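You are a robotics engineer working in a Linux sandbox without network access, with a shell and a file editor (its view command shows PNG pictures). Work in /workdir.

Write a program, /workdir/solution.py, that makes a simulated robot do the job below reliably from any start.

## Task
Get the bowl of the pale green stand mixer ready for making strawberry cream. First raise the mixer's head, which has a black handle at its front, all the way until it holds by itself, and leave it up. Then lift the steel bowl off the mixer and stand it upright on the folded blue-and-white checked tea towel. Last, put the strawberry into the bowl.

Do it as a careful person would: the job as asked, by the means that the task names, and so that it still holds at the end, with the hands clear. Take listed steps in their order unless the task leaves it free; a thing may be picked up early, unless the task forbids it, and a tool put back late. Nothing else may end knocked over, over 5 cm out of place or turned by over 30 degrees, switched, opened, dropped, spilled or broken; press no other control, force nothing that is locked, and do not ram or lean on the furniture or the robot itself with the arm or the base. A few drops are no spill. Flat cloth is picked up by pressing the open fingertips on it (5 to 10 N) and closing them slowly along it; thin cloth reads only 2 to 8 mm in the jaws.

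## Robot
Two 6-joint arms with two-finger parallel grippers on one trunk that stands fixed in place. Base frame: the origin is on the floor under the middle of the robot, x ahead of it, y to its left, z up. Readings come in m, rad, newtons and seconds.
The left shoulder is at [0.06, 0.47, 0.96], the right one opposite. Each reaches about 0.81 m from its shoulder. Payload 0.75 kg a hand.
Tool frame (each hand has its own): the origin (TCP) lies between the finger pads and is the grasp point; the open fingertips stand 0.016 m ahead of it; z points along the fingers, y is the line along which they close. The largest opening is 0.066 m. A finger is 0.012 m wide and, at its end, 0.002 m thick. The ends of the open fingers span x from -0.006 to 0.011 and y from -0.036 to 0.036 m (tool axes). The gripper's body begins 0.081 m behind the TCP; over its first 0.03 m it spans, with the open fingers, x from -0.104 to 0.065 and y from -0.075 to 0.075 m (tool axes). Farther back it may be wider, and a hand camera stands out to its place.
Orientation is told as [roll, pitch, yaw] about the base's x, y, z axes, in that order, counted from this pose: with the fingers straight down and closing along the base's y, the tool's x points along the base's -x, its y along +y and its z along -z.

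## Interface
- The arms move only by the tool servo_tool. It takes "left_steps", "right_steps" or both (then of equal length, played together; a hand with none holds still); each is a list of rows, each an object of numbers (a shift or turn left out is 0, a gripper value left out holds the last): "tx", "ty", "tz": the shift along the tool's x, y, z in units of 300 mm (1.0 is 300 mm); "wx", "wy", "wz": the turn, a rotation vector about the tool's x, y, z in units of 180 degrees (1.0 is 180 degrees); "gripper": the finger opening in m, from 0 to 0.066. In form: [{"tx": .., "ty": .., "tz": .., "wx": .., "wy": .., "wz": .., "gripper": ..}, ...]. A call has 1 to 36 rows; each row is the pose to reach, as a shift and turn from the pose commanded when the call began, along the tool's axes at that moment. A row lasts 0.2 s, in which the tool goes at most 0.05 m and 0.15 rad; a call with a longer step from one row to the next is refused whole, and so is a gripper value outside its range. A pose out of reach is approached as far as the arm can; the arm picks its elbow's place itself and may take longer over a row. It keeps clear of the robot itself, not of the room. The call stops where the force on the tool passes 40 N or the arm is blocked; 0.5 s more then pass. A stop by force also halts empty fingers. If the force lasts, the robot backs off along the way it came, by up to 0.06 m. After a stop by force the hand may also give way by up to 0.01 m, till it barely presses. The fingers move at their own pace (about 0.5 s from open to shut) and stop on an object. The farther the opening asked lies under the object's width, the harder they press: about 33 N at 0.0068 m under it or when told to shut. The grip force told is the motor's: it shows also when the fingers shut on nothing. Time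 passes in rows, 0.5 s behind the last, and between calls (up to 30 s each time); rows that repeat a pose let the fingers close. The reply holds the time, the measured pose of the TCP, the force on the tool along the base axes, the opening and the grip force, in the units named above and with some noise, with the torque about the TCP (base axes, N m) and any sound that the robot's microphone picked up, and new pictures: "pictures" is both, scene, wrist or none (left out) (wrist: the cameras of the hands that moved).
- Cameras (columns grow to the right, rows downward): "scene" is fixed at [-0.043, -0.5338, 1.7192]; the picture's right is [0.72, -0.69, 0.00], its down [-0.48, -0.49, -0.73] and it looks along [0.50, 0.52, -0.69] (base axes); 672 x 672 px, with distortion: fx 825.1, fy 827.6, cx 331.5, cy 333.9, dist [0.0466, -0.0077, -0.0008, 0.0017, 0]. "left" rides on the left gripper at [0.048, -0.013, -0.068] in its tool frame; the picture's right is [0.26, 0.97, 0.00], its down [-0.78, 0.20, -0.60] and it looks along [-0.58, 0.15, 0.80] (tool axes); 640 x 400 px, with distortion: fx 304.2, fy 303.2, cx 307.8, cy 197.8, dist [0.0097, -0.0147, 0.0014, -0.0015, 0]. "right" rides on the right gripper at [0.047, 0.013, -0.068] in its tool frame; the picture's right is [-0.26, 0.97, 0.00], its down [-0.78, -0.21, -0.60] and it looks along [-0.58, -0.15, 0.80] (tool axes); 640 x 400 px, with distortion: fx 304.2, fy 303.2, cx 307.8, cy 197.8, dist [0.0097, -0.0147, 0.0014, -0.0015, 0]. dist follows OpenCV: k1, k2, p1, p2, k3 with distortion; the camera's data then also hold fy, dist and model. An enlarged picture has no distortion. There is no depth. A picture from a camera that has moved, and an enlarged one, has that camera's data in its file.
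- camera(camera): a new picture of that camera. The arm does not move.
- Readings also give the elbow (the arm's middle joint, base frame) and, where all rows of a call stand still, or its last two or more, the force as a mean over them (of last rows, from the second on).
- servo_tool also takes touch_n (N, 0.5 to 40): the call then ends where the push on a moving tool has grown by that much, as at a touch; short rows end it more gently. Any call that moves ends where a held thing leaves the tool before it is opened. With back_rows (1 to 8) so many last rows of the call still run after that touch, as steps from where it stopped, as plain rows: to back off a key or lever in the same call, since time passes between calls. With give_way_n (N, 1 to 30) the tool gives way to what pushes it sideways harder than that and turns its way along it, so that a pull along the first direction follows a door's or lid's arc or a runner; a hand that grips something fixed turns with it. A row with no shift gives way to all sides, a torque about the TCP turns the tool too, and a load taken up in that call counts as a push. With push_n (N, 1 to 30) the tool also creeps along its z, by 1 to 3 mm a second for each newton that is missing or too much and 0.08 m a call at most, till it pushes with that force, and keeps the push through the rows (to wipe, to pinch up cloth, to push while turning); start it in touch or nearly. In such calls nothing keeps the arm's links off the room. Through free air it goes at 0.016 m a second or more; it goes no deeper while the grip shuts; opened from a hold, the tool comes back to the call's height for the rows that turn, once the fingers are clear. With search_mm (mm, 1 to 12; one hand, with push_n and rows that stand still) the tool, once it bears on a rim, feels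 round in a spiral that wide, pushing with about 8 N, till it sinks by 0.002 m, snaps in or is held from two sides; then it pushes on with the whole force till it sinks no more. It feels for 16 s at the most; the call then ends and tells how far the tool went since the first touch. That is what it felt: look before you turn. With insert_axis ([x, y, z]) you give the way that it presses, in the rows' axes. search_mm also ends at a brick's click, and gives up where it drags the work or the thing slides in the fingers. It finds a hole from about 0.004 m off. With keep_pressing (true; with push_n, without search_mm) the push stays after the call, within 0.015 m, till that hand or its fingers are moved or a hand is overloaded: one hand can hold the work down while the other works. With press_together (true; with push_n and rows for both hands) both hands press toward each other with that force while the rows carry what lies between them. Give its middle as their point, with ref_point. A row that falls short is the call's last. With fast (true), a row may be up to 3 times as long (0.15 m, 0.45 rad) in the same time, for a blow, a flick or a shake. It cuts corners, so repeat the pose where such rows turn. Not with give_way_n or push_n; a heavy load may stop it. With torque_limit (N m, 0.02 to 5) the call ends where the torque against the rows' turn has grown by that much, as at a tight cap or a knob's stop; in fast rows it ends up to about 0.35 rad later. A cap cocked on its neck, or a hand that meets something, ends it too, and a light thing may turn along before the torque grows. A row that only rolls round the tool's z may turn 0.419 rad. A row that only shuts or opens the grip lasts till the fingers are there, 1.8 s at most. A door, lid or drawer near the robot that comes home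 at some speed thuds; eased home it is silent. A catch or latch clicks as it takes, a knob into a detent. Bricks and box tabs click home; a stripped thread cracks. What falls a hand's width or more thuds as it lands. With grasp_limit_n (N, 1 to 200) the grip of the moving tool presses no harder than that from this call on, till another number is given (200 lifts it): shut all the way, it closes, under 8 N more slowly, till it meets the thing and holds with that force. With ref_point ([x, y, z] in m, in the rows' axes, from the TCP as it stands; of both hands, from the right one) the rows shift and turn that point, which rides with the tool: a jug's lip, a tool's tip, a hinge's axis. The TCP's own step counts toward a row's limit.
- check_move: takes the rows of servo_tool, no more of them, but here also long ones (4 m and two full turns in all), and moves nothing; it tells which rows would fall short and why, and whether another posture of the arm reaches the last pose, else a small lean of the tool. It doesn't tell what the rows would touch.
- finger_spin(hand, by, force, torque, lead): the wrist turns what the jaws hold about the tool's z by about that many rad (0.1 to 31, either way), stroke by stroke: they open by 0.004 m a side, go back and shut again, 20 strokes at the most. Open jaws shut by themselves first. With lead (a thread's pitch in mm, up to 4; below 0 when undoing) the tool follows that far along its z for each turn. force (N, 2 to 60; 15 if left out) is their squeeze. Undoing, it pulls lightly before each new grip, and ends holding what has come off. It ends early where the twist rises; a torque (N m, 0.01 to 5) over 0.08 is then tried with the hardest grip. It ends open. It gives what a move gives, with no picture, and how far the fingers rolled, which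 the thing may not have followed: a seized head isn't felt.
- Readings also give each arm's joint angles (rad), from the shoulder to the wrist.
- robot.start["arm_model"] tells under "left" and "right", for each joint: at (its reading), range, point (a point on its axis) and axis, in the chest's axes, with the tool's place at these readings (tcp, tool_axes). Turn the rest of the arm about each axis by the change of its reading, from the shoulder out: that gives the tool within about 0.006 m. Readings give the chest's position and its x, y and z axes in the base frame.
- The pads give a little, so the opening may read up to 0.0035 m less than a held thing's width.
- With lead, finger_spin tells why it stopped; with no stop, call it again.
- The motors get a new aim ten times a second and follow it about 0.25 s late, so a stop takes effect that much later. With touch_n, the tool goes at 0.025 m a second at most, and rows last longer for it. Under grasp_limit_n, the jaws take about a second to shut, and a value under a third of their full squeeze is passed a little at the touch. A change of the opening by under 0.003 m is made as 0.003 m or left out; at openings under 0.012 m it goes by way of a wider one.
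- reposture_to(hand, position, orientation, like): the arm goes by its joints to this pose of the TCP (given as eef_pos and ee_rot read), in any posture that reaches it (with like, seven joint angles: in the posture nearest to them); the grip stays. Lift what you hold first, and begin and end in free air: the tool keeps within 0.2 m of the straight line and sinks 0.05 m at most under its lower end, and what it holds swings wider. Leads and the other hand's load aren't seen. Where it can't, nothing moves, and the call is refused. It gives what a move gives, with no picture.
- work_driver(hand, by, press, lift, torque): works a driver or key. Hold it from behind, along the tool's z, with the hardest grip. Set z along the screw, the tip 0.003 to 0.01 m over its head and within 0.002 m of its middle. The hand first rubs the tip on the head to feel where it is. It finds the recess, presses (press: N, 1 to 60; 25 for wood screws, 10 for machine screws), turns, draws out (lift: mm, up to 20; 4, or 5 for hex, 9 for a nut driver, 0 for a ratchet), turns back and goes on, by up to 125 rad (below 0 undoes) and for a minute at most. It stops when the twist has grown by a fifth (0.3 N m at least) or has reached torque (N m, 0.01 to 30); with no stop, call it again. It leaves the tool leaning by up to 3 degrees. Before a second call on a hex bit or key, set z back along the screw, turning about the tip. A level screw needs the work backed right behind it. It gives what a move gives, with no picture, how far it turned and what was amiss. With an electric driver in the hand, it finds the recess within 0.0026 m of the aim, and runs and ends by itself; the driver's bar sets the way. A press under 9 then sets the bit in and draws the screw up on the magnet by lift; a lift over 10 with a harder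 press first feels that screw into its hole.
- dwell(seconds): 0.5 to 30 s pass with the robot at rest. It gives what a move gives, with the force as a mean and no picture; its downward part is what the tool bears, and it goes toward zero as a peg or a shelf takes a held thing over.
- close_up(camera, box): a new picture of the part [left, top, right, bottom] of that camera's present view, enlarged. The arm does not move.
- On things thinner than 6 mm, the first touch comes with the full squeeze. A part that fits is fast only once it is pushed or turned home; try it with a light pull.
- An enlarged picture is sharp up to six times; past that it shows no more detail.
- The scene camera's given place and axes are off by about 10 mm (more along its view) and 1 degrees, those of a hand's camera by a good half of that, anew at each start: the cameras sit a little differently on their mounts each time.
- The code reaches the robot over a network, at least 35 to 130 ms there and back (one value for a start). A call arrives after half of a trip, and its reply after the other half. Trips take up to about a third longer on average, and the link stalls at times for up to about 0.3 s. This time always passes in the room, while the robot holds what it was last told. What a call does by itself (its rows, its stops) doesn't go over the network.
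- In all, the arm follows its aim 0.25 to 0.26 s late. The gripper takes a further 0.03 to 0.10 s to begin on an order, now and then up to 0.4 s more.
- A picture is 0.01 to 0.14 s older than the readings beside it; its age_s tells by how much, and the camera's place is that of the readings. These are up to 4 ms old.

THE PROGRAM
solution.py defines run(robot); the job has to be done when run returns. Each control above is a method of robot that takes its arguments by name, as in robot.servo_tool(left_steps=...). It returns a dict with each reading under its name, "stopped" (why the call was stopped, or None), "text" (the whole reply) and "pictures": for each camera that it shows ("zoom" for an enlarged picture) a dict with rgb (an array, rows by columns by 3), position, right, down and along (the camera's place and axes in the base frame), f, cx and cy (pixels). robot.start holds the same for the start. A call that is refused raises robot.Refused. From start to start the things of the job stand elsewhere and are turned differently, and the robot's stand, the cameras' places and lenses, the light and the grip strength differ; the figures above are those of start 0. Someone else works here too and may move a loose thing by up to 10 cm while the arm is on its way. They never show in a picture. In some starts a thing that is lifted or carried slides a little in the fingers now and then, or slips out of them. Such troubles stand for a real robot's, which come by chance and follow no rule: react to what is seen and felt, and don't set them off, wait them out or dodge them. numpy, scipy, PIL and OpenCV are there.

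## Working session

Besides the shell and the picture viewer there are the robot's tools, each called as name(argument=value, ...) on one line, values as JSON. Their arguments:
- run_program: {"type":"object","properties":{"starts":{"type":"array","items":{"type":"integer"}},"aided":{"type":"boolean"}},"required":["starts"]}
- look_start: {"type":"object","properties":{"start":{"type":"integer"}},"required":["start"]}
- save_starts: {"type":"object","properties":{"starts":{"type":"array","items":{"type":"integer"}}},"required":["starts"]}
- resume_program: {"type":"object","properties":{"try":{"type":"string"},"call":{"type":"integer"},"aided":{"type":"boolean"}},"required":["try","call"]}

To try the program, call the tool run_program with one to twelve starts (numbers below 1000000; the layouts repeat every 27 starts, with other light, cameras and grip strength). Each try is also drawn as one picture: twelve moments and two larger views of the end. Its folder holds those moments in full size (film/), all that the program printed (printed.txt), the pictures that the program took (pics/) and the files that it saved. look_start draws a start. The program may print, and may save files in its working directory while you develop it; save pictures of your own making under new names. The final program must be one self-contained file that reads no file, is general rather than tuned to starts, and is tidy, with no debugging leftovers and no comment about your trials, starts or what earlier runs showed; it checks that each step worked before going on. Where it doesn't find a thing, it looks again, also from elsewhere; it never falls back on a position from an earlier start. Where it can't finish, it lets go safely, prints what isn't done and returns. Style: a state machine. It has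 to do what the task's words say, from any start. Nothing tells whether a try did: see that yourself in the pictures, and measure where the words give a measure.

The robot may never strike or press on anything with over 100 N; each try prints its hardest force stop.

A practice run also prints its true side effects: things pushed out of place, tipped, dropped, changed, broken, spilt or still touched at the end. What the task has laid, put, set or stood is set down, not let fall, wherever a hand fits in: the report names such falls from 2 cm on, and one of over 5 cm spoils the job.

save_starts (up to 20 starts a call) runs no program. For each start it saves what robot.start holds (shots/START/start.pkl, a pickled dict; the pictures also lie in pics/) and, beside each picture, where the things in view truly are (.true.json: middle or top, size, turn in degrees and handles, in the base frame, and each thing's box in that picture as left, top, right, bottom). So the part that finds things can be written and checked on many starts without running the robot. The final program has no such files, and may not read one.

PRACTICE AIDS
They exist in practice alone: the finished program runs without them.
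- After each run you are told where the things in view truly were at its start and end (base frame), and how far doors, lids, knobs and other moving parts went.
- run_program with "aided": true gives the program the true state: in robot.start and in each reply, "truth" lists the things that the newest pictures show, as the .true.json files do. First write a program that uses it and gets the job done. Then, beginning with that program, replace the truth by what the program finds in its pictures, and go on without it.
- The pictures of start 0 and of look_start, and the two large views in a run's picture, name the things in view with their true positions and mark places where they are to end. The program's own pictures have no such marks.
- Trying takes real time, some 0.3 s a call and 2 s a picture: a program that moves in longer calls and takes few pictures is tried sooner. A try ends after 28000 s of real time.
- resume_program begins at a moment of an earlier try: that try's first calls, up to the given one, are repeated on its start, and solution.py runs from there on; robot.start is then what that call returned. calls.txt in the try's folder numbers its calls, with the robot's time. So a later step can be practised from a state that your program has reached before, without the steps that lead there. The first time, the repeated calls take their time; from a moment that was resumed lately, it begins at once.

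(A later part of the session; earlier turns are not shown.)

View /tmp/m0.png

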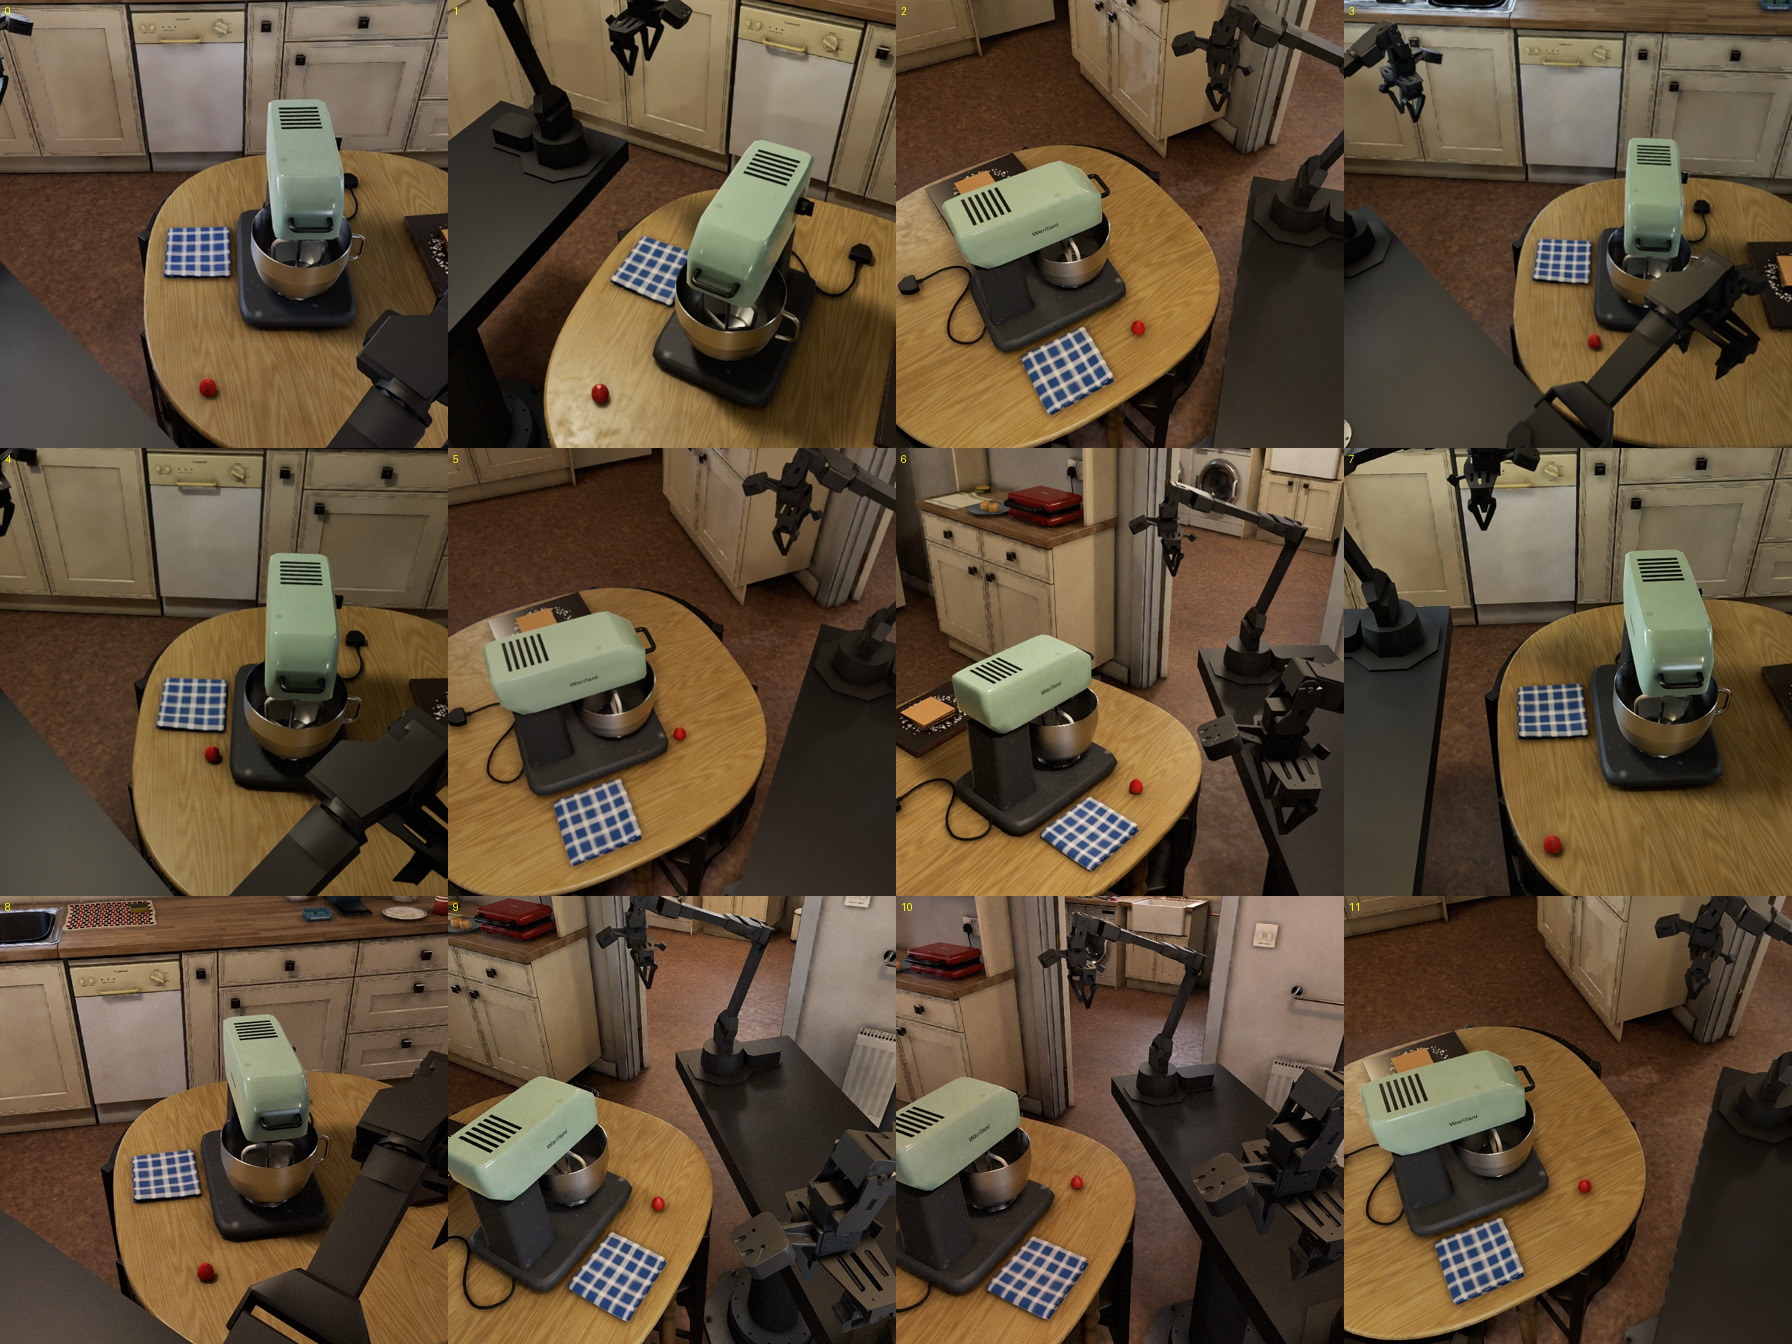

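View /tmp/m12.png

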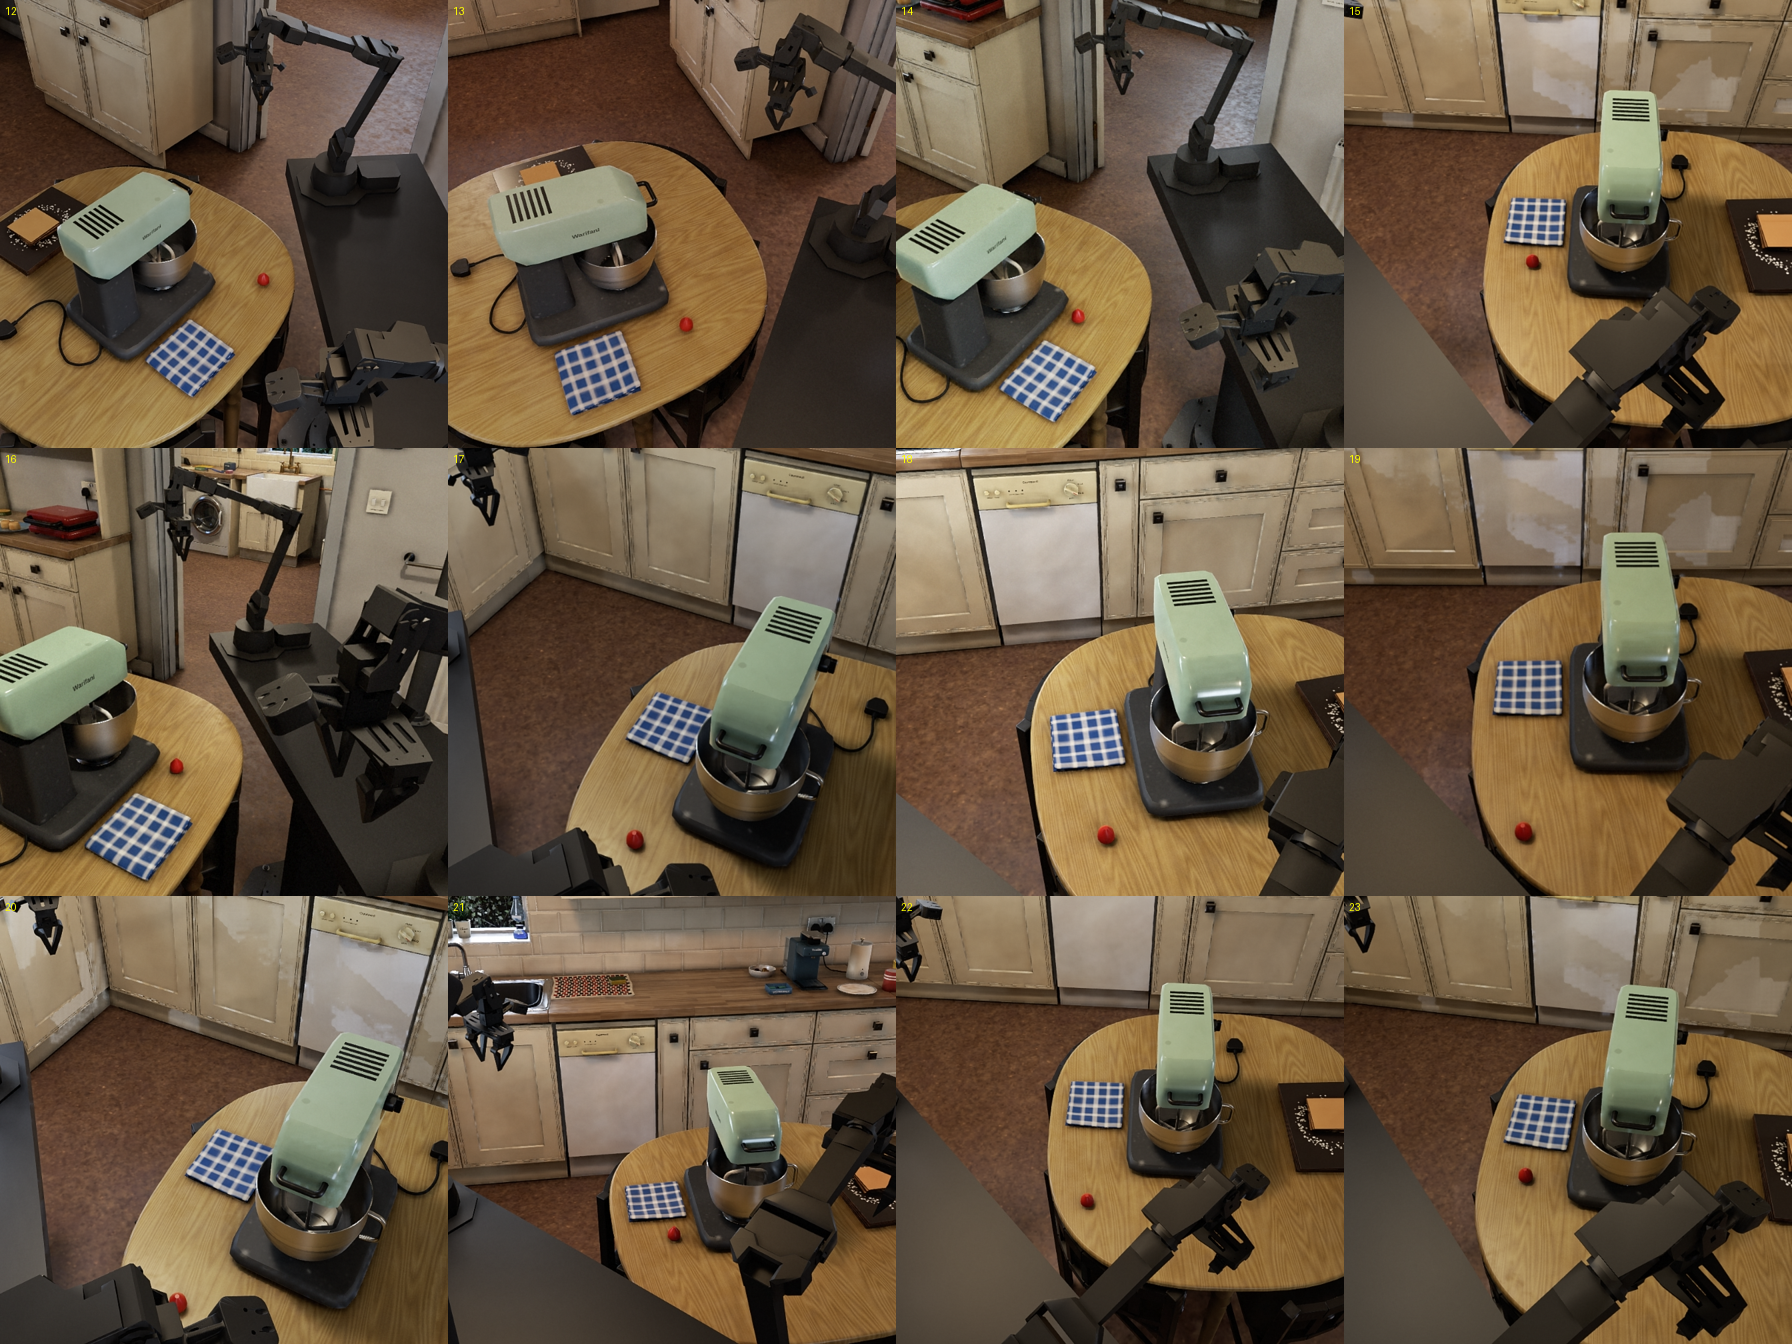

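```bash
cd /workdir; cat > solution.py <<'E'
import numpy as np
def run(robot):
    tr={t['name']:t for t in robot.start['truth']} if isinstance(robot.start['truth'],list) else robot.start['truth']
    print(robot.start['truth'])
    def sq(b,m=20):
        cx,cy=(b[0]+b[2])/2,(b[1]+b[3])/2; h=max(b[2]-b[0],b[3]-b[1])/2+m
        return [int(max(0,cx-h)),int(max(0,cy-h)),int(min(671,cx+h)),int(min(671,cy+h))]
    import json
    p=robot.start['pictures']['scene']
    def proj(X):
        d=np.array(X)-p['position']; z=d@p['along']
        return p['cx']+p['f']*(d@p['right'])/z, p['cy']+p['f']*(d@p['down'])/z
    for X,h in ((tr['mixer bowl']['centre'],110),(tr['stand mixer head']['handles'][0],70),(np.array(tr['stand mixer head']['centre'])-[0,0,0.1],220),(tr['hulled strawberry']['centre'],50)):
        u,v=proj(X)
        r=robot.close_up(camera='scene',box=sq([u-h,v-h,u+h,v+h],0))
        print(r['text'], {k:(v if k!='rgb' else v.shape) for k,v in r['pictures']['zoom'].items()})
E
```

```text
(no output)
```

run_program(starts=[0,2,6], aided=true)

```text
start 0: the program ran to its end; ended at 0 s after 4 calls; force stops 0; side effects: mixer head was not taken as far as it goes; picture: runs/003_start0/film.png
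truly, at the start (base frame, m): stand mixer head middle [0.672, -0.02, 1.036], turned to -0.0 degrees (shut 0.0, open 50.0); mixer bowl middle [0.628, -0.091, 0.866], turned -45.0 degrees; folded tea towel middle [0.544, 0.163, 0.758], turned -45.0 degrees; hulled strawberry middle [0.311, -0.115, 0.768], turned -101.0 degrees
truly, at the end (base frame, m): stand mixer head middle [0.672, -0.02, 1.036], turned to -0.0 degrees (shut 0.0, open 50.0); mixer bowl middle [0.628, -0.091, 0.866], turned -45.0 degrees; folded tea towel middle [0.544, 0.163, 0.758], turned -45.0 degrees; hulled strawberry middle [0.311, -0.115, 0.768], turned -101.0 degrees
truly, parts that move: stand mixer head turns from 0 (shut) to 50 (open) degrees: -0 at the start, -0 to -0 on the way, -0 at the end
[{'name': 'stand mixer head', 'centre': [0.672, -0.02, 1.036], 'handles': [[0.547, -0.146, 1.038]], 'moves': 'turns', 'axis': [-0.71, 0.71, 0.0], 'pivot': [0.76, 0.067, 0.982], 'now': -0.0, 'shut_open': [0.0, 50.0]}, {'name': 'mixer bowl', 'centre': [0.628, -0.091, 0.866], 'size': [0.237, 0.2, 0.15], 'yaw': -45.0, 'tilt': 0, 'foot_top_z': [0.79, 0.941], 'handles': [[0.707, -0.17, 0.89]]}, {'name': 'folded tea towel', 'centre': [0.544, 0.163, 0.758], 'size': [0.158, 0.164, 0.017], 'yaw': -45.0, 'tilt': 0, 'foot_top_z': [0.749, 0.767]}, {'name': 'hulled strawberry', 'centre': [0.311, -0.115, 0.768], 'size': [0.034, 0.034, 0.036], 'yaw': -101.0, 'tilt': 0, 'foot_top_z': [0.75, 0.786]}]
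3.07 times; it has an f, cx and cy of its own {'position': array([-0.043 , -0.5338,  1.7192]), 'right': array([ 0.7212, -0.6928,  0.    ]), 'down': array([-0.4756, -0.495 , -0.7272]), 'along': array([ 0.5038,  0.5244, -0.6865]), 'f': 2531.2, 'cx': -47.1, 'cy': 158.5, 'age_s': 0.065, 'rgb': (672, 672, 3)}
4.82 times; it has an f, cx and cy of its own {'position': array([-0.043 , -0.5338,  1.7192]), 'right': array([ 0.7212, -0.6928,  0.    ]), 'down': array([-0.4756, -0.495 , -0.7272]), 'along': array([ 0.5038,  0.5244, -0.6865]), 'f': 3976.8, 'cx': -305.5, 'cy': 244.1, 'age_s': 0.069, 'rgb': (672, 672, 3)}
1.54 times; it has an f, cx and cy of its own {'position': array([-0.043 , -0.5338,  1.7192]), 'right': array([ 0.7212, -0.6928,  0.    ]), 'down': array([-0.4756, -0.495 , -0.7272]), 'along': array([ 0.5038,  0.5244, -0.6865]), 'f': 1268.6, 'cx': 165.3, 'cy': 362.9, 'age_s': 0.072, 'rgb': (672, 672, 3)}
6.74 times; it has an f, cx and cy of its own {'position': array([-0.043 , -0.5338,  1.7192]), 'right': array([ 0.7212, -0.6928,  0.    ]), 'down': array([-0.4756, -0.495 , -0.7272]), 'along': array([ 0.5038,  0.5244, -0.6865]), 'f': 5557.1, 'cx': 521.5, 'cy': -1323.7, 'age_s': 0.066, 'rgb': (672, 672, 3)}

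start 2: the program ran to its end; ended at 0 s after 4 calls; force stops 0; side effects: mixer head was not taken as far as it goes; picture: runs/003_start2/film.png
truly, at the start (base frame, m): stand mixer head middle [0.637, -0.127, 1.036], turned to -0.0 degrees (shut 0.0, open 50.0); mixer bowl middle [0.593, -0.197, 0.866], turned -45.0 degrees; folded tea towel middle [0.509, 0.057, 0.758], turned -45.0 degrees; hulled strawberry middle [0.381, -0.081, 0.768], turned 86.0 degrees
truly, at the end (base frame, m): stand mixer head middle [0.637, -0.127, 1.036], turned to -0.0 degrees (shut 0.0, open 50.0); mixer bowl middle [0.593, -0.197, 0.866], turned -45.0 degrees; folded tea towel middle [0.509, 0.057, 0.758], turned -45.0 degrees; hulled strawberry middle [0.381, -0.081, 0.768], turned 86.0 degrees
truly, parts that move: stand mixer head turns from 0 (shut) to 50 (open) degrees: -0 at the start, -0 to -0 on the way, -0 at the end
[{'name': 'stand mixer head', 'centre': [0.637, -0.127, 1.036], 'handles': [[0.512, -0.252, 1.038]], 'moves': 'turns', 'axis': [-0.71, 0.71, 0.0], 'pivot': [0.725, -0.039, 0.982], 'now': -0.0, 'shut_open': [0.0, 50.0]}, {'name': 'mixer bowl', 'centre': [0.593, -0.197, 0.866], 'size': [0.237, 0.2, 0.15], 'yaw': -45.0, 'tilt': 0, 'foot_top_z': [0.79, 0.941], 'handles': [[0.672, -0.276, 0.89]]}, {'name': 'folded tea towel', 'centre': [0.509, 0.057, 0.758], 'size': [0.158, 0.164, 0.017], 'yaw': -45.0, 'tilt': 0, 'foot_top_z': [0.749, 0.767]}, {'name': 'hulled strawberry', 'centre': [0.381, -0.081, 0.768], 'size': [0.034, 0.034, 0.036], 'yaw': 86.0, 'tilt': 0, 'foot_top_z': [0.75, 0.786]}]
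3.06 times; it has an f, cx and cy of its own {'position': array([0.2498, 0.5428, 1.8195]), 'right': array([-0.9603, -0.279 ,  0.    ]), 'down': array([-0.2049,  0.7053, -0.6787]), 'along': array([ 0.1894, -0.6517, -0.7344]), 'f': 2368.8, 'cx': 569.4, 'cy': 232.1, 'age_s': 0.045, 'rgb': (672, 672, 3)}
4.80 times; it has an f, cx and cy of its own {'position': array([0.2498, 0.5428, 1.8195]), 'right': array([-0.9603, -0.279 ,  0.    ]), 'down': array([-0.2049,  0.7053, -0.6787]), 'along': array([ 0.1894, -0.6517, -0.7344]), 'f': 3719.7, 'cx': 434.5, 'cy': 612.6, 'age_s': 0.049, 'rgb': (672, 672, 3)}
1.54 times; it has an f, cx and cy of its own {'position': array([0.2498, 0.5428, 1.8195]), 'right': array([-0.9603, -0.279 ,  0.    ]), 'down': array([-0.2049,  0.7053, -0.6787]), 'along': array([ 0.1894, -0.6517, -0.7344]), 'f': 1191.4, 'cx': 516.0, 'cy': 288.5, 'age_s': 0.043, 'rgb': (672, 672, 3)}
6.73 times; it has an f, cx and cy of its own {'position': array([0.2498, 0.5428, 1.8195]), 'right': array([-0.9603, -0.279 ,  0.    ]), 'down': array([-0.2049,  0.7053, -0.6787]), 'along': array([ 0.1894, -0.6517, -0.7344]), 'f': 5211.8, 'cx': 131.2, 'cy': -722.5, 'age_s': 0.046, 'rgb': (672, 672, 3)}

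start 6: the program ran to its end; ended at 0 s after 4 calls; force stops 0; side effects: mixer head was not taken as far as it goes; picture: runs/003_start6/film.png
truly, at the start (base frame, m): stand mixer head middle [0.672, -0.091, 1.036], turned to -0.0 degrees (shut 0.0, open 50.0); mixer bowl middle [0.628, -0.161, 0.866], turned -45.0 degrees; folded tea towel middle [0.544, 0.092, 0.758], turned -45.0 degrees; hulled strawberry middle [0.43, -0.04, 0.768], turned 79.0 degrees
truly, at the end (base frame, m): stand mixer head middle [0.672, -0.091, 1.036], turned to -0.0 degrees (shut 0.0, open 50.0); mixer bowl middle [0.628, -0.161, 0.866], turned -45.0 degrees; folded tea towel middle [0.544, 0.092, 0.758], turned -45.0 degrees; hulled strawberry middle [0.43, -0.04, 0.768], turned 79.0 degrees
truly, parts that move: stand mixer head turns from 0 (shut) to 50 (open) degrees: -0 at the start, -0 to -0 on the way, -0 at the end
[{'name': 'stand mixer head', 'centre': [0.672, -0.091, 1.036], 'handles': [[0.547, -0.216, 1.038]], 'moves': 'turns', 'axis': [-0.71, 0.71, 0.0], 'pivot': [0.76, -0.004, 0.982], 'now': -0.0, 'shut_open': [0.0, 50.0]}, {'name': 'mixer bowl', 'centre': [0.628, -0.161, 0.866], 'size': [0.237, 0.2, 0.15], 'yaw': -45.0, 'tilt': 0, 'foot_top_z': [0.79, 0.941], 'handles': [[0.707, -0.24, 0.89]]}, {'name': 'folded tea towel', 'centre': [0.544, 0.092, 0.758], 'size': [0.158, 0.164, 0.017], 'yaw': -45.0, 'tilt': 0, 'foot_top_z': [0.749, 0.767]}, {'name': 'hulled strawberry', 'centre': [0.43, -0.04, 0.768], 'size': [0.034, 0.034, 0.036], 'yaw': 79.0, 'tilt': 0, 'foot_top_z': [0.75, 0.786]}]
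3.06 times; it has an f, cx and cy of its own {'position': array([0.5644, 1.0732, 1.7134]), 'right': array([-0.9979,  0.0647,  0.    ]), 'down': array([ 0.0321,  0.4957, -0.8679]), 'along': array([-0.0561, -0.8661, -0.4967]), 'f': 2745.3, 'cx': 603.1, 'cy': 107.4, 'age_s': 0.039, 'rgb': (672, 672, 3)}
4.80 times; it has an f, cx and cy of its own {'position': array([0.5644, 1.0732, 1.7134]), 'right': array([-0.9979,  0.0647,  0.    ]), 'down': array([ 0.0321,  0.4957, -0.8679]), 'along': array([-0.0561, -0.8661, -0.4967]), 'f': 4310.0, 'cx': 535.2, 'cy': 497.9, 'age_s': 0.042, 'rgb': (672, 672, 3)}
1.54 times; it has an f, cx and cy of its own {'position': array([0.5644, 1.0732, 1.7134]), 'right': array([-0.9979,  0.0647,  0.    ]), 'down': array([ 0.0321,  0.4957, -0.8679]), 'along': array([-0.0561, -0.8661, -0.4967]), 'f': 1380.2, 'cx': 511.7, 'cy': 236.8, 'age_s': 0.035, 'rgb': (672, 672, 3)}
6.72 times; it has an f, cx and cy of its own {'position': array([0.5644, 1.0732, 1.7134]), 'right': array([-0.9979,  0.0647,  0.    ]), 'down': array([ 0.0321,  0.4957, -0.8679]), 'along': array([-0.0561, -0.8661, -0.4967]), 'f': 6037.4, 'cx': 77.7, 'cy': -762.4, 'age_s': 0.029, 'rgb': (672, 672, 3)}
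```

```bash
cd /workdir; ls -R runs/003_start0 | head -40; cat runs/003_start0/calls.txt; cat > mont.py <<'E'
import sys
from PIL import Image, ImageDraw
# usage: mont.py out cols width files...
out,cols,w=sys.argv[1],int(sys.argv[2]),int(sys.argv[3]); fs=sys.argv[4:]
ims=[Image.open(f).convert('RGB') for f in fs]
ims=[im.resize((w,int(im.height*w/im.width)),Image.LANCZOS) for im in ims]
h=max(im.height for im in ims); rows=(len(ims)+cols-1)//cols
M=Image.new('RGB',(w*cols,h*rows))
for i,(im,f) in enumerate(zip(ims,fs)):
    ImageDraw.Draw(im).text((4,4),f.replace('runs/','').replace('pics/',''),fill=(255,255,0)); M.paste(im,(w*(i%cols),h*(i//cols)))
M.save(out)
E
python3 mont.py /tmp/a.png 3 672 $(ls runs/003_start0/pics/*zoom*.png | head -3) $(ls runs/003_start2/pics/*zoom*.png | head -3);  python3 mont.py /tmp/b.png 3 672 $(ls runs/003_start6/pics/*zoom*.png | head -4) $(ls runs/003_start[02]/pics/004*zoom*.png)
```

```text
runs/003_start0:
calls.txt
film
film.png
pics
printed.txt
solution.py

runs/003_start0/film:
00_0s.png
01_0s.png
02_0s.png
03_0s.png
04_0s.png
05_0s.png
06_0s.png
07_0s.png
08_0s.png
09_0s.png
10_0s.png
11_0s.png

runs/003_start0/pics:
000_left.json
000_left.png
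000_right.json
000_right.png
000_scene.json
000_scene.png
001_zoom.json
001_zoom.png
002_zoom.json
002_zoom.png
003_zoom.json
003_zoom.png
004_zoom.json
004_zoom.png
1 0.1 s close_up
2 0.1 s close_up
3 0.2 s close_up
4 0.2 s close_up
```

View /tmp/a.png

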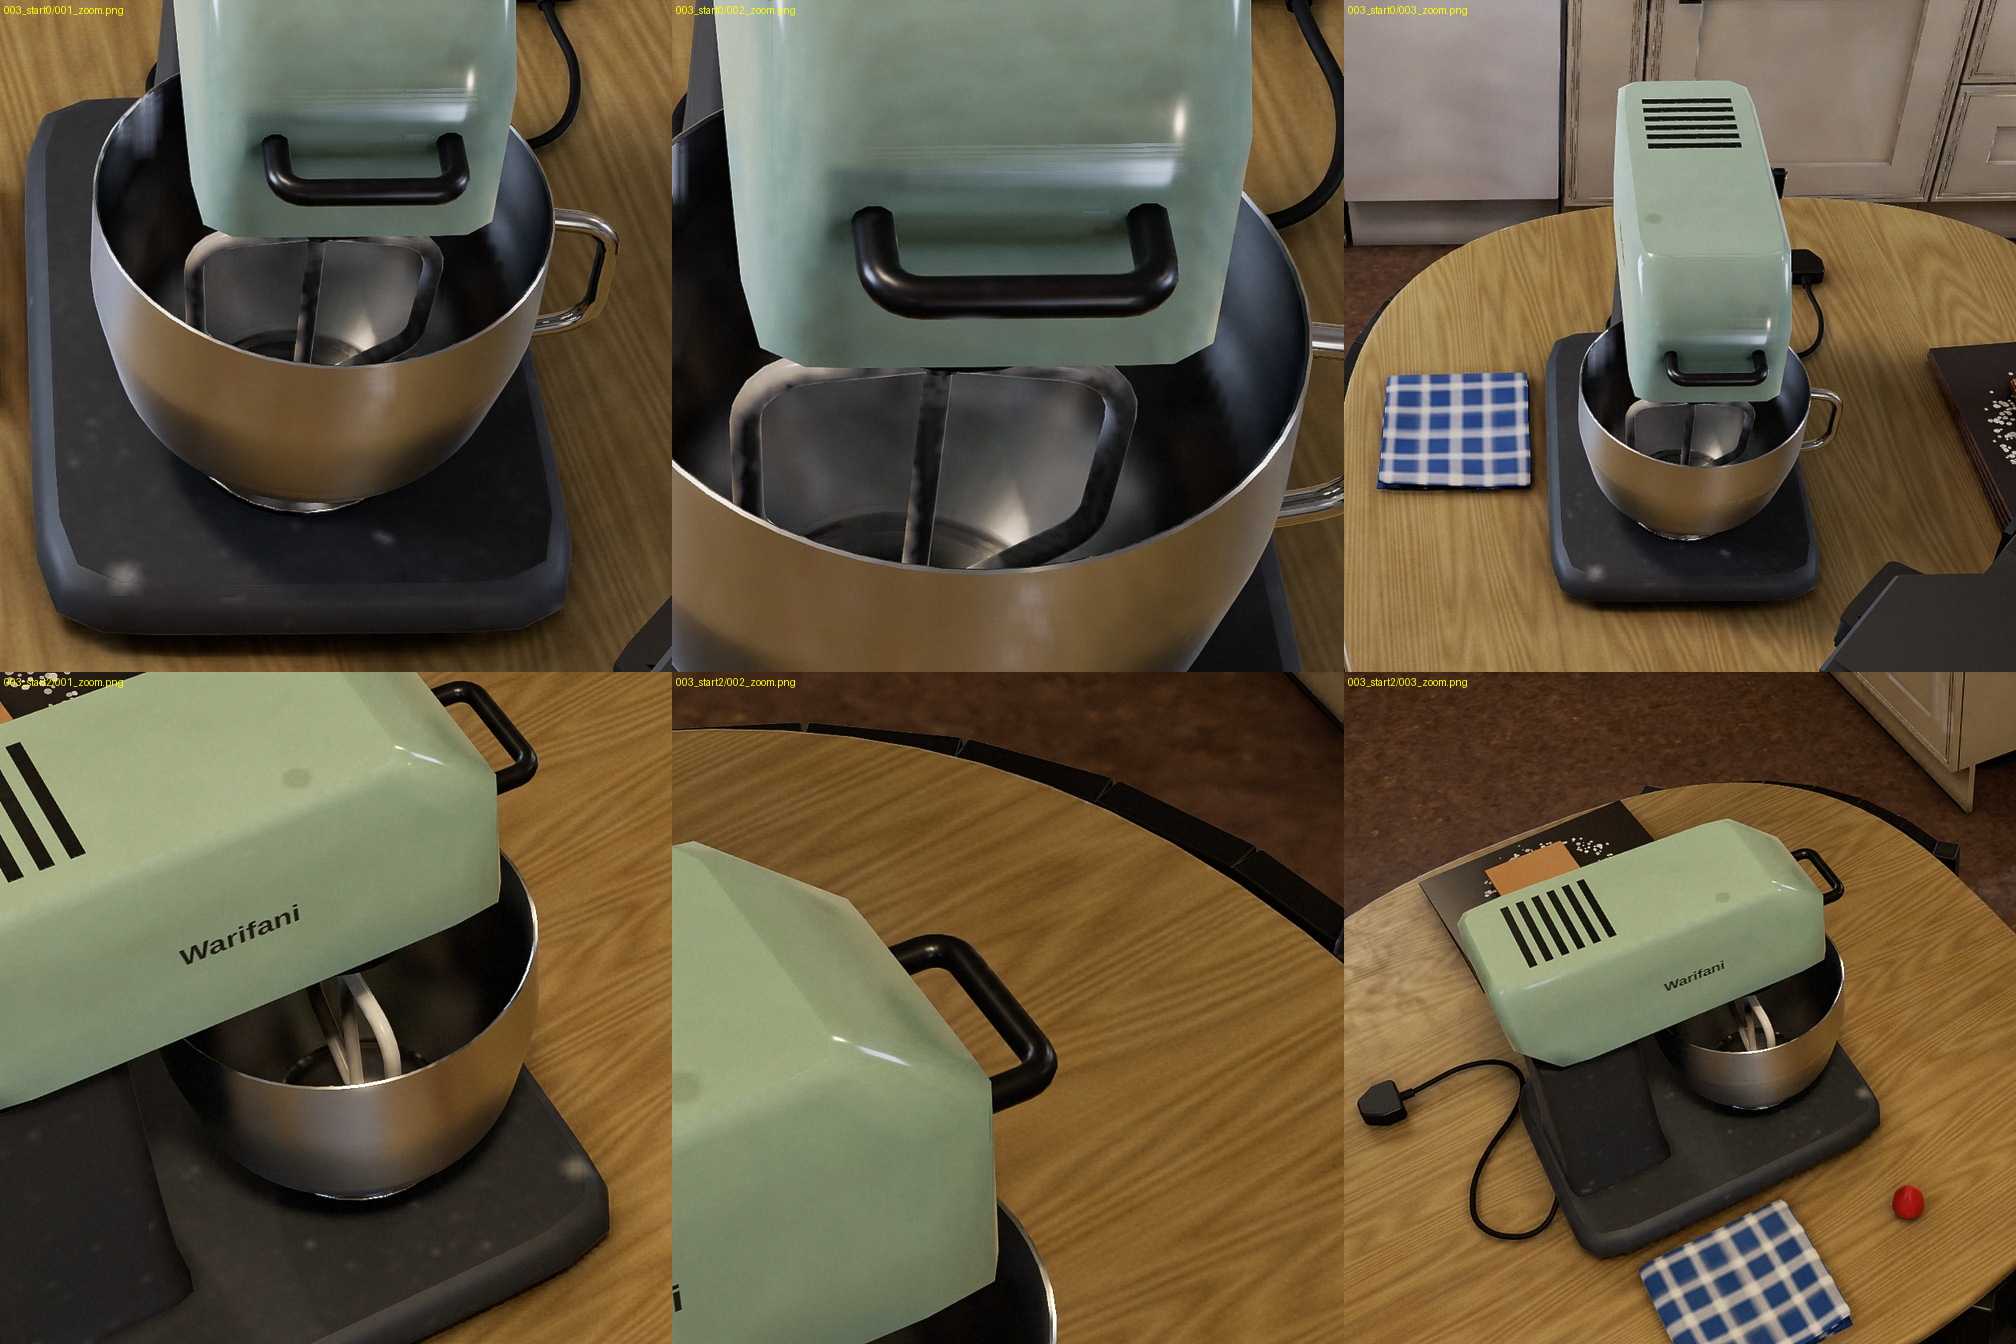

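View /tmp/b.png

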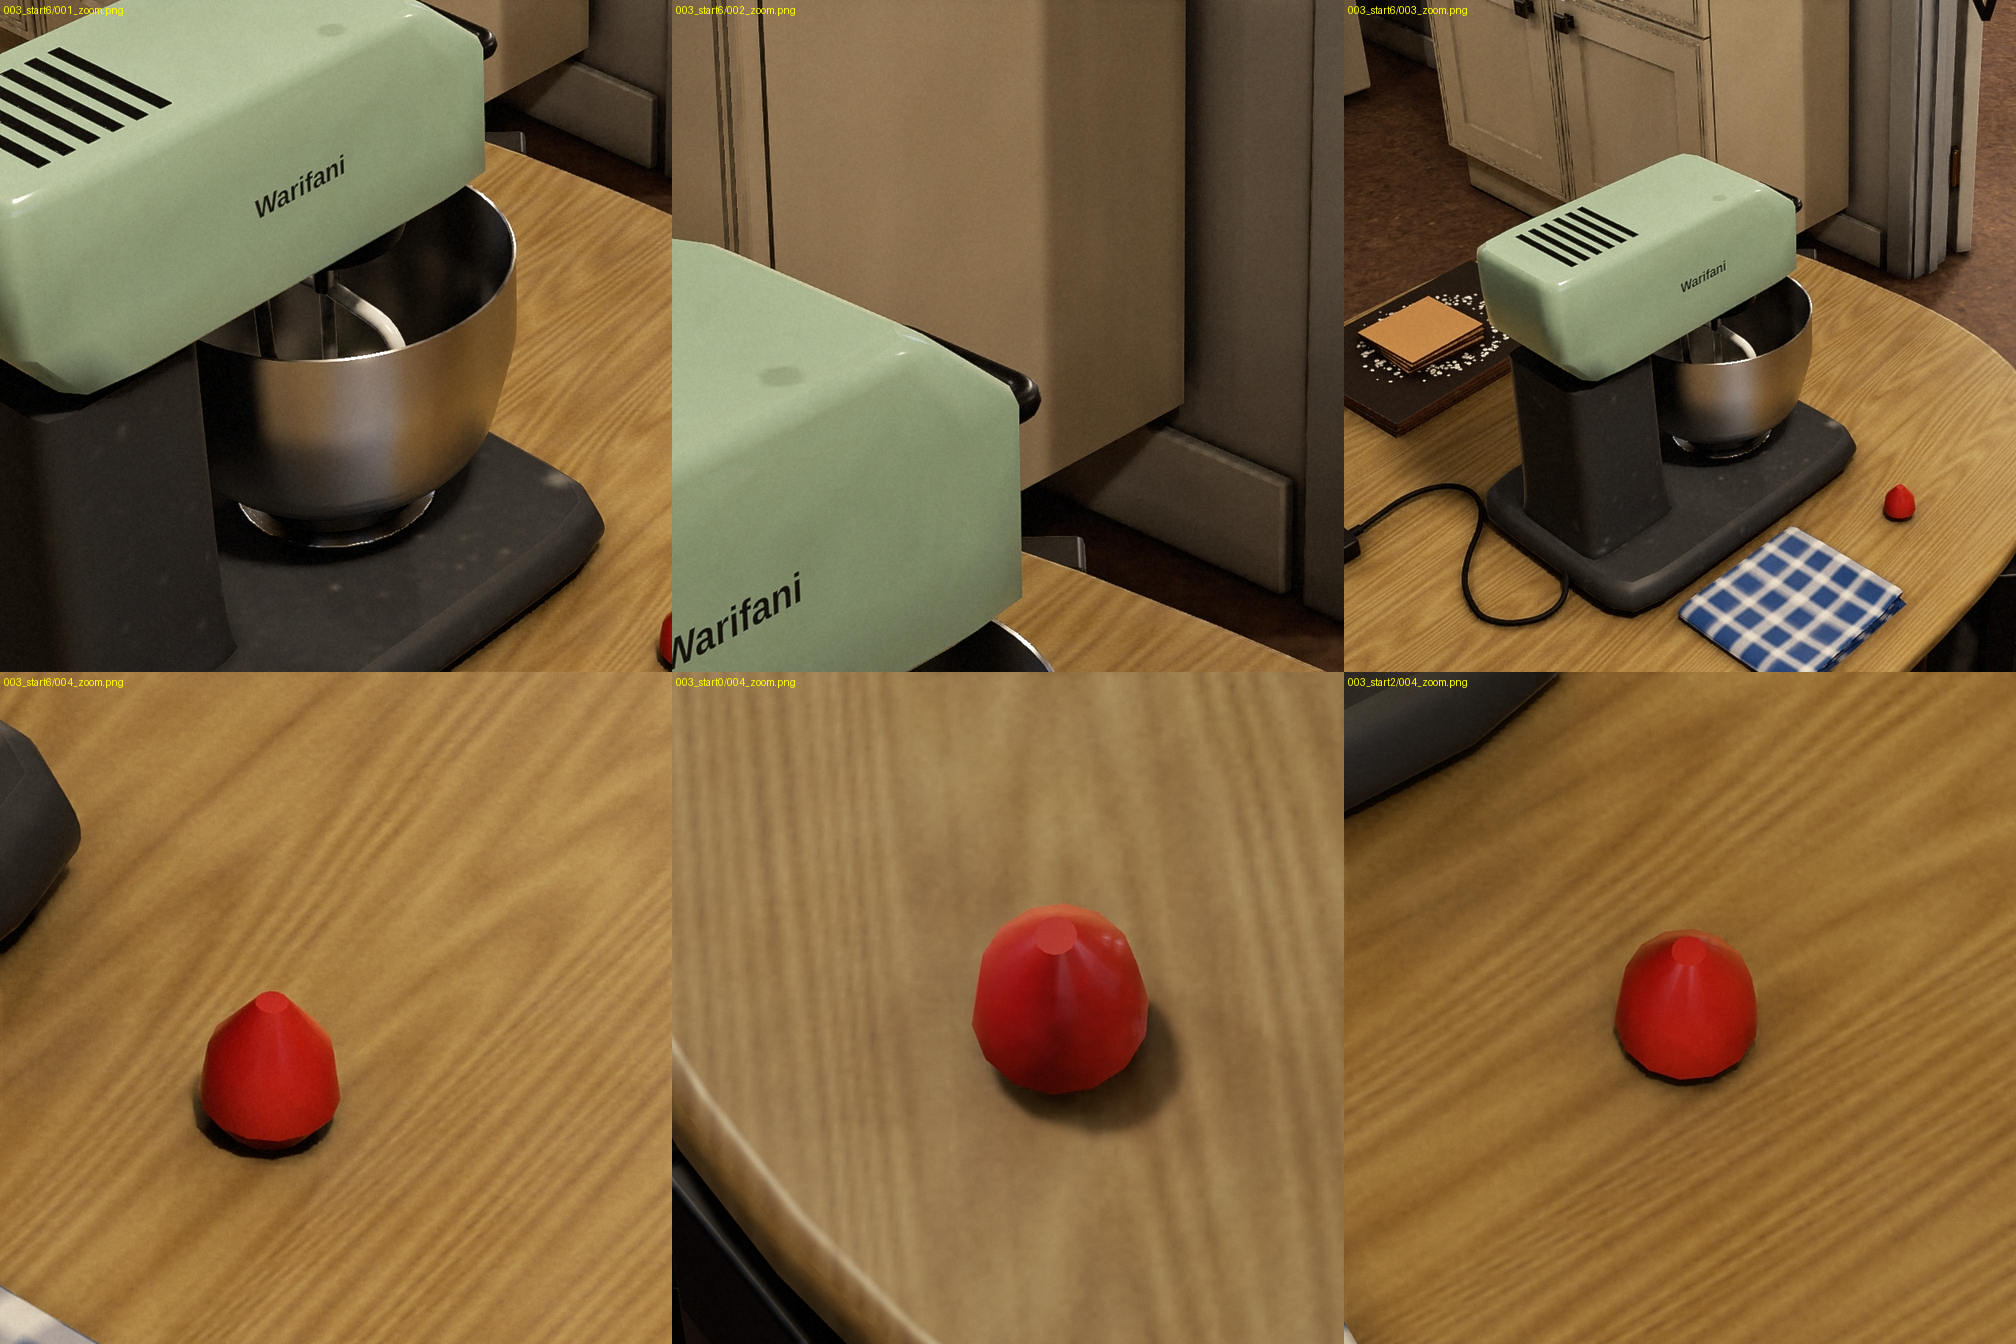

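```bash
mkdir -p /workdir/dev; cd /workdir/dev; cat > kin.py <<'E'
import numpy as np
from scipy.spatial.transform import Rotation as Rot
UP=np.array([0,0,1.]); DOWN=np.diag([-1.,1,-1])
def rv(v): return Rot.from_rotvec(v).as_matrix()
def lg(R): return Rot.from_matrix(R).as_rotvec()
def unit(v): v=np.asarray(v,float); return v/np.linalg.norm(v)
def Rz(a): c,s=np.cos(a),np.sin(a); return np.array([[c,-s,0],[s,c,0],[0,0,1.]])
def Ry(a): c,s=np.cos(a),np.sin(a); return np.array([[c,0,s],[0,1.,0],[-s,0,c]])
def Rx(a): c,s=np.cos(a),np.sin(a); return np.array([[1.,0,0],[0,c,-s],[0,s,c]])
def frame(z,y):
    z=unit(z); y=unit(np.asarray(y,float)-z*(z@y)); return np.column_stack([np.cross(y,z),y,z])
L1,L2,L3,OFF=0.3059,0.3,0.2,0.196
LO=np.array([-3.054,-1.815,0.035,-3.054,-1.8326,-3.054]); HI=np.array([3.054,1.2217,3.1067,3.054,2.199,3.054])
SH={'left':np.array([0.06,0.47,0.96]),'right':np.array([0.06,-0.47,0.96])}
def fk(side,q):
    A=Rz(q[0]); e=SH[side]+A@Ry(q[1]+OFF)@UP*L1; F=A@Ry(q[1]+q[2]); w=e+F[:,2]*L2
    R=F@Rz(q[3])@Ry(q[4])@Rz(q[5]); return w+R[:,2]*L3,R,e,w
def ik(side,p,R,near=None):
    w=p-R[:,2]*L3-SH[side]; d=np.linalg.norm(w)
    c=(d*d-L1*L1-L2*L2)/(2*L1*L2)
    if abs(c)>1: return None
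    b=np.arccos(c); a=np.arctan2(np.hypot(w[0],w[1]),w[2])-np.arctan2(L2*np.sin(b),L1+L2*c)
    q0=np.arctan2(w[1],w[0]); M=(Rz(q0)@Ry(a+b)).T@R
    out=[]
    for s in (1,-1):
        q=np.array([q0,a-OFF,b+OFF,np.arctan2(s*M[1,2],s*M[0,2]),s*np.arccos(np.clip(M[2,2],-1,1)),np.arctan2(s*M[2,1],-s*M[2,0])])
        if (q>=LO).all() and (q<=HI).all(): out.append(q)
    if near is None: return out
    return min(out,key=lambda q:np.abs(q-near).sum()) if out else None
class Arm:
    def __init__(s,robot,side):
        s.robot,s.side=robot,side; s.read(robot.start); s.verbose=True
    def read(s,r):
        k=s.side
        if k+'_eef_pos' not in r: return
        s.r=r; s.p=np.array(r[k+'_eef_pos']); s.R=Rot.from_euler('xyz',r[k+'_ee_rot']).as_matrix()@DOWN
        q=np.delete(np.array(r[k+'_joint angles']),2)
        if k=='left': q=q*[-1,1,1,-1,1,-1]
        s.q=q; s.F=np.array(r[k+'_wrist_force']); s.M=np.array(r[k+'_moment']); s.w=r[k+'_width']; s.g=r[k+'_grasp_force']
    def play(s,poses,grip=None,tag='',**kw):
        """poses relative to measured pose at the call's begin"""
        poses=list(poses); p0,R0=s.p,s.R; r=None
        while poses:
            part,poses=poses[:36],poses[36:]
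            rows=[]
            for p,R in part:
                t=R0.T@(p-p0)/0.3; w=lg(R0.T@R)/np.pi
                row=dict(zip(('tx','ty','tz','wx','wy','wz'),map(float,[*t,*w])))
                if grip is not None: row['gripper']=grip
                rows.append(row)
            k=dict(kw)
            if poses: k.pop('pictures',None)
            r=s.robot.servo_tool(**{s.side+'_steps':rows},**k); s.read(r); p0,R0=part[-1]
            if r['stopped']: break
        if s.verbose:
            print(f"{tag:10s} t={r['t']:.1f} p={s.p.round(4)} err={((s.p-p0)*1000).round(1)} rot={np.degrees(lg(s.R@R0.T)).round(1)} F={s.F} M={s.M} w={s.w} g={s.g} q={s.q.round(2)} stop={r['stopped']}")
            ex=[l for l in r['text'].split('\n') if not l.startswith(('t:','left_','right_','chest'))]
            if ex: print('      ',ex)
        return r
    def line(s,p,R=None,step=0.03,turn=0.12,hold=0,**kw):
        R=s.R if R is None else R; w=lg(s.R.T@R)
        n=max(1,int(np.ceil(max(np.linalg.norm(p-s.p)/step,np.linalg.norm(w)/turn))))
        P=[(s.p+(p-s.p)*k/n,s.R@rv(w*k/n)) for k in range(1,n+1)]
        return s.play(P+[P[-1]]*hold,**kw)
    def joint(s,p,R,q=None,**kw):
        q=ik(s.side,p,R,s.q) if q is None else q; assert q is not None,'no ik'
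        T=[fk(s.side,s.q+(q-s.q)*k/200)[:2] for k in range(201)]
        P=[];last=T[0]
        for i in range(1,201):
            if i==200 or np.linalg.norm(T[i+1][0]-last[0])>0.04 or np.linalg.norm(lg(last[1].T@T[i+1][1]))>0.13: P.append(T[i]); last=T[i]
        return s.play(P,**kw)
    def still(s,n=3,**kw): return s.play([(s.p,s.R)]*n,**kw)
def truth(r): return {t['name']:t for t in r['truth']}
np.set_printoptions(suppress=True,linewidth=200)
E
cat > e1.py <<'E'
def run(robot):
    T=truth(robot.start); H=T['stand mixer head']; h=np.array(H['handles'][0]); pv=np.array(H['pivot'])
    u=unit((h-pv)*[1,1,0]); ax=np.cross(u,UP)
    a=Arm(robot,'right'); print(fk('right',a.q)[0],a.p)
    R=frame(-u,UP)
    for RR in (frame(-u,UP),frame(-u,-UP)): print(ik('right',h,RR))
    R=frame(-u,-UP)
    a.joint(h+u*0.14+UP*0.03,R,tag='pre',pictures='both')
    a.line(h+u*0.08,R,tag='pre2',pictures='wrist')
    a.line(h+u*0.08,R,tag='pre2')
    a.line(h+u*0.04,R,tag='pre3',pictures='wrist')
    a.line(h,R,step=0.01,tag='in',pictures='both')
    a.still(grip=0.0,tag='grip',pictures='wrist')
    p0,R0=a.p,a.R; prev=0
    for ang in (5,10,20,30,40,45,50,53):
        P=[]
        Q0=rv(ax*np.radians(prev)); c0=pv+Q0@(p0-pv); Rc=rv(ax*np.radians(prev)*0.5)@R0
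        for t in np.linspace(prev,ang,5)[1:]:
            Q=rv(ax*np.radians(t)); P.append((a.p+pv+Q@(p0-pv)-c0, rv(ax*np.radians(t-prev)*0.5)@a.R))
        r=a.play(P+[P[-1]]*2,tag=f'ang{ang}',pictures='scene' if ang in(10,30,50) else 'wrist'); prev=ang
        d=a.p-pv; print('     read angle',np.degrees(np.arctan2(d[2],d@u)-np.arctan2((p0-pv)[2],(p0-pv)@u)).round(1),'radius',np.hypot(d[2],d@u).round(4),[t.get('now') for t in r.get('truth',[])])
    a.still(grip=0.05,tag='open',pictures='both')
    a.line(a.p-a.R[:,2]*0.1,tag='back',pictures='both')
E
cat > mk.sh <<'E'
#!/bin/bash
cd /workdir/dev; cat "$@" > ../solution.py
E
chmod +x mk.sh; ./mk.sh kin.py e1.py
```

```text
(no output)
```

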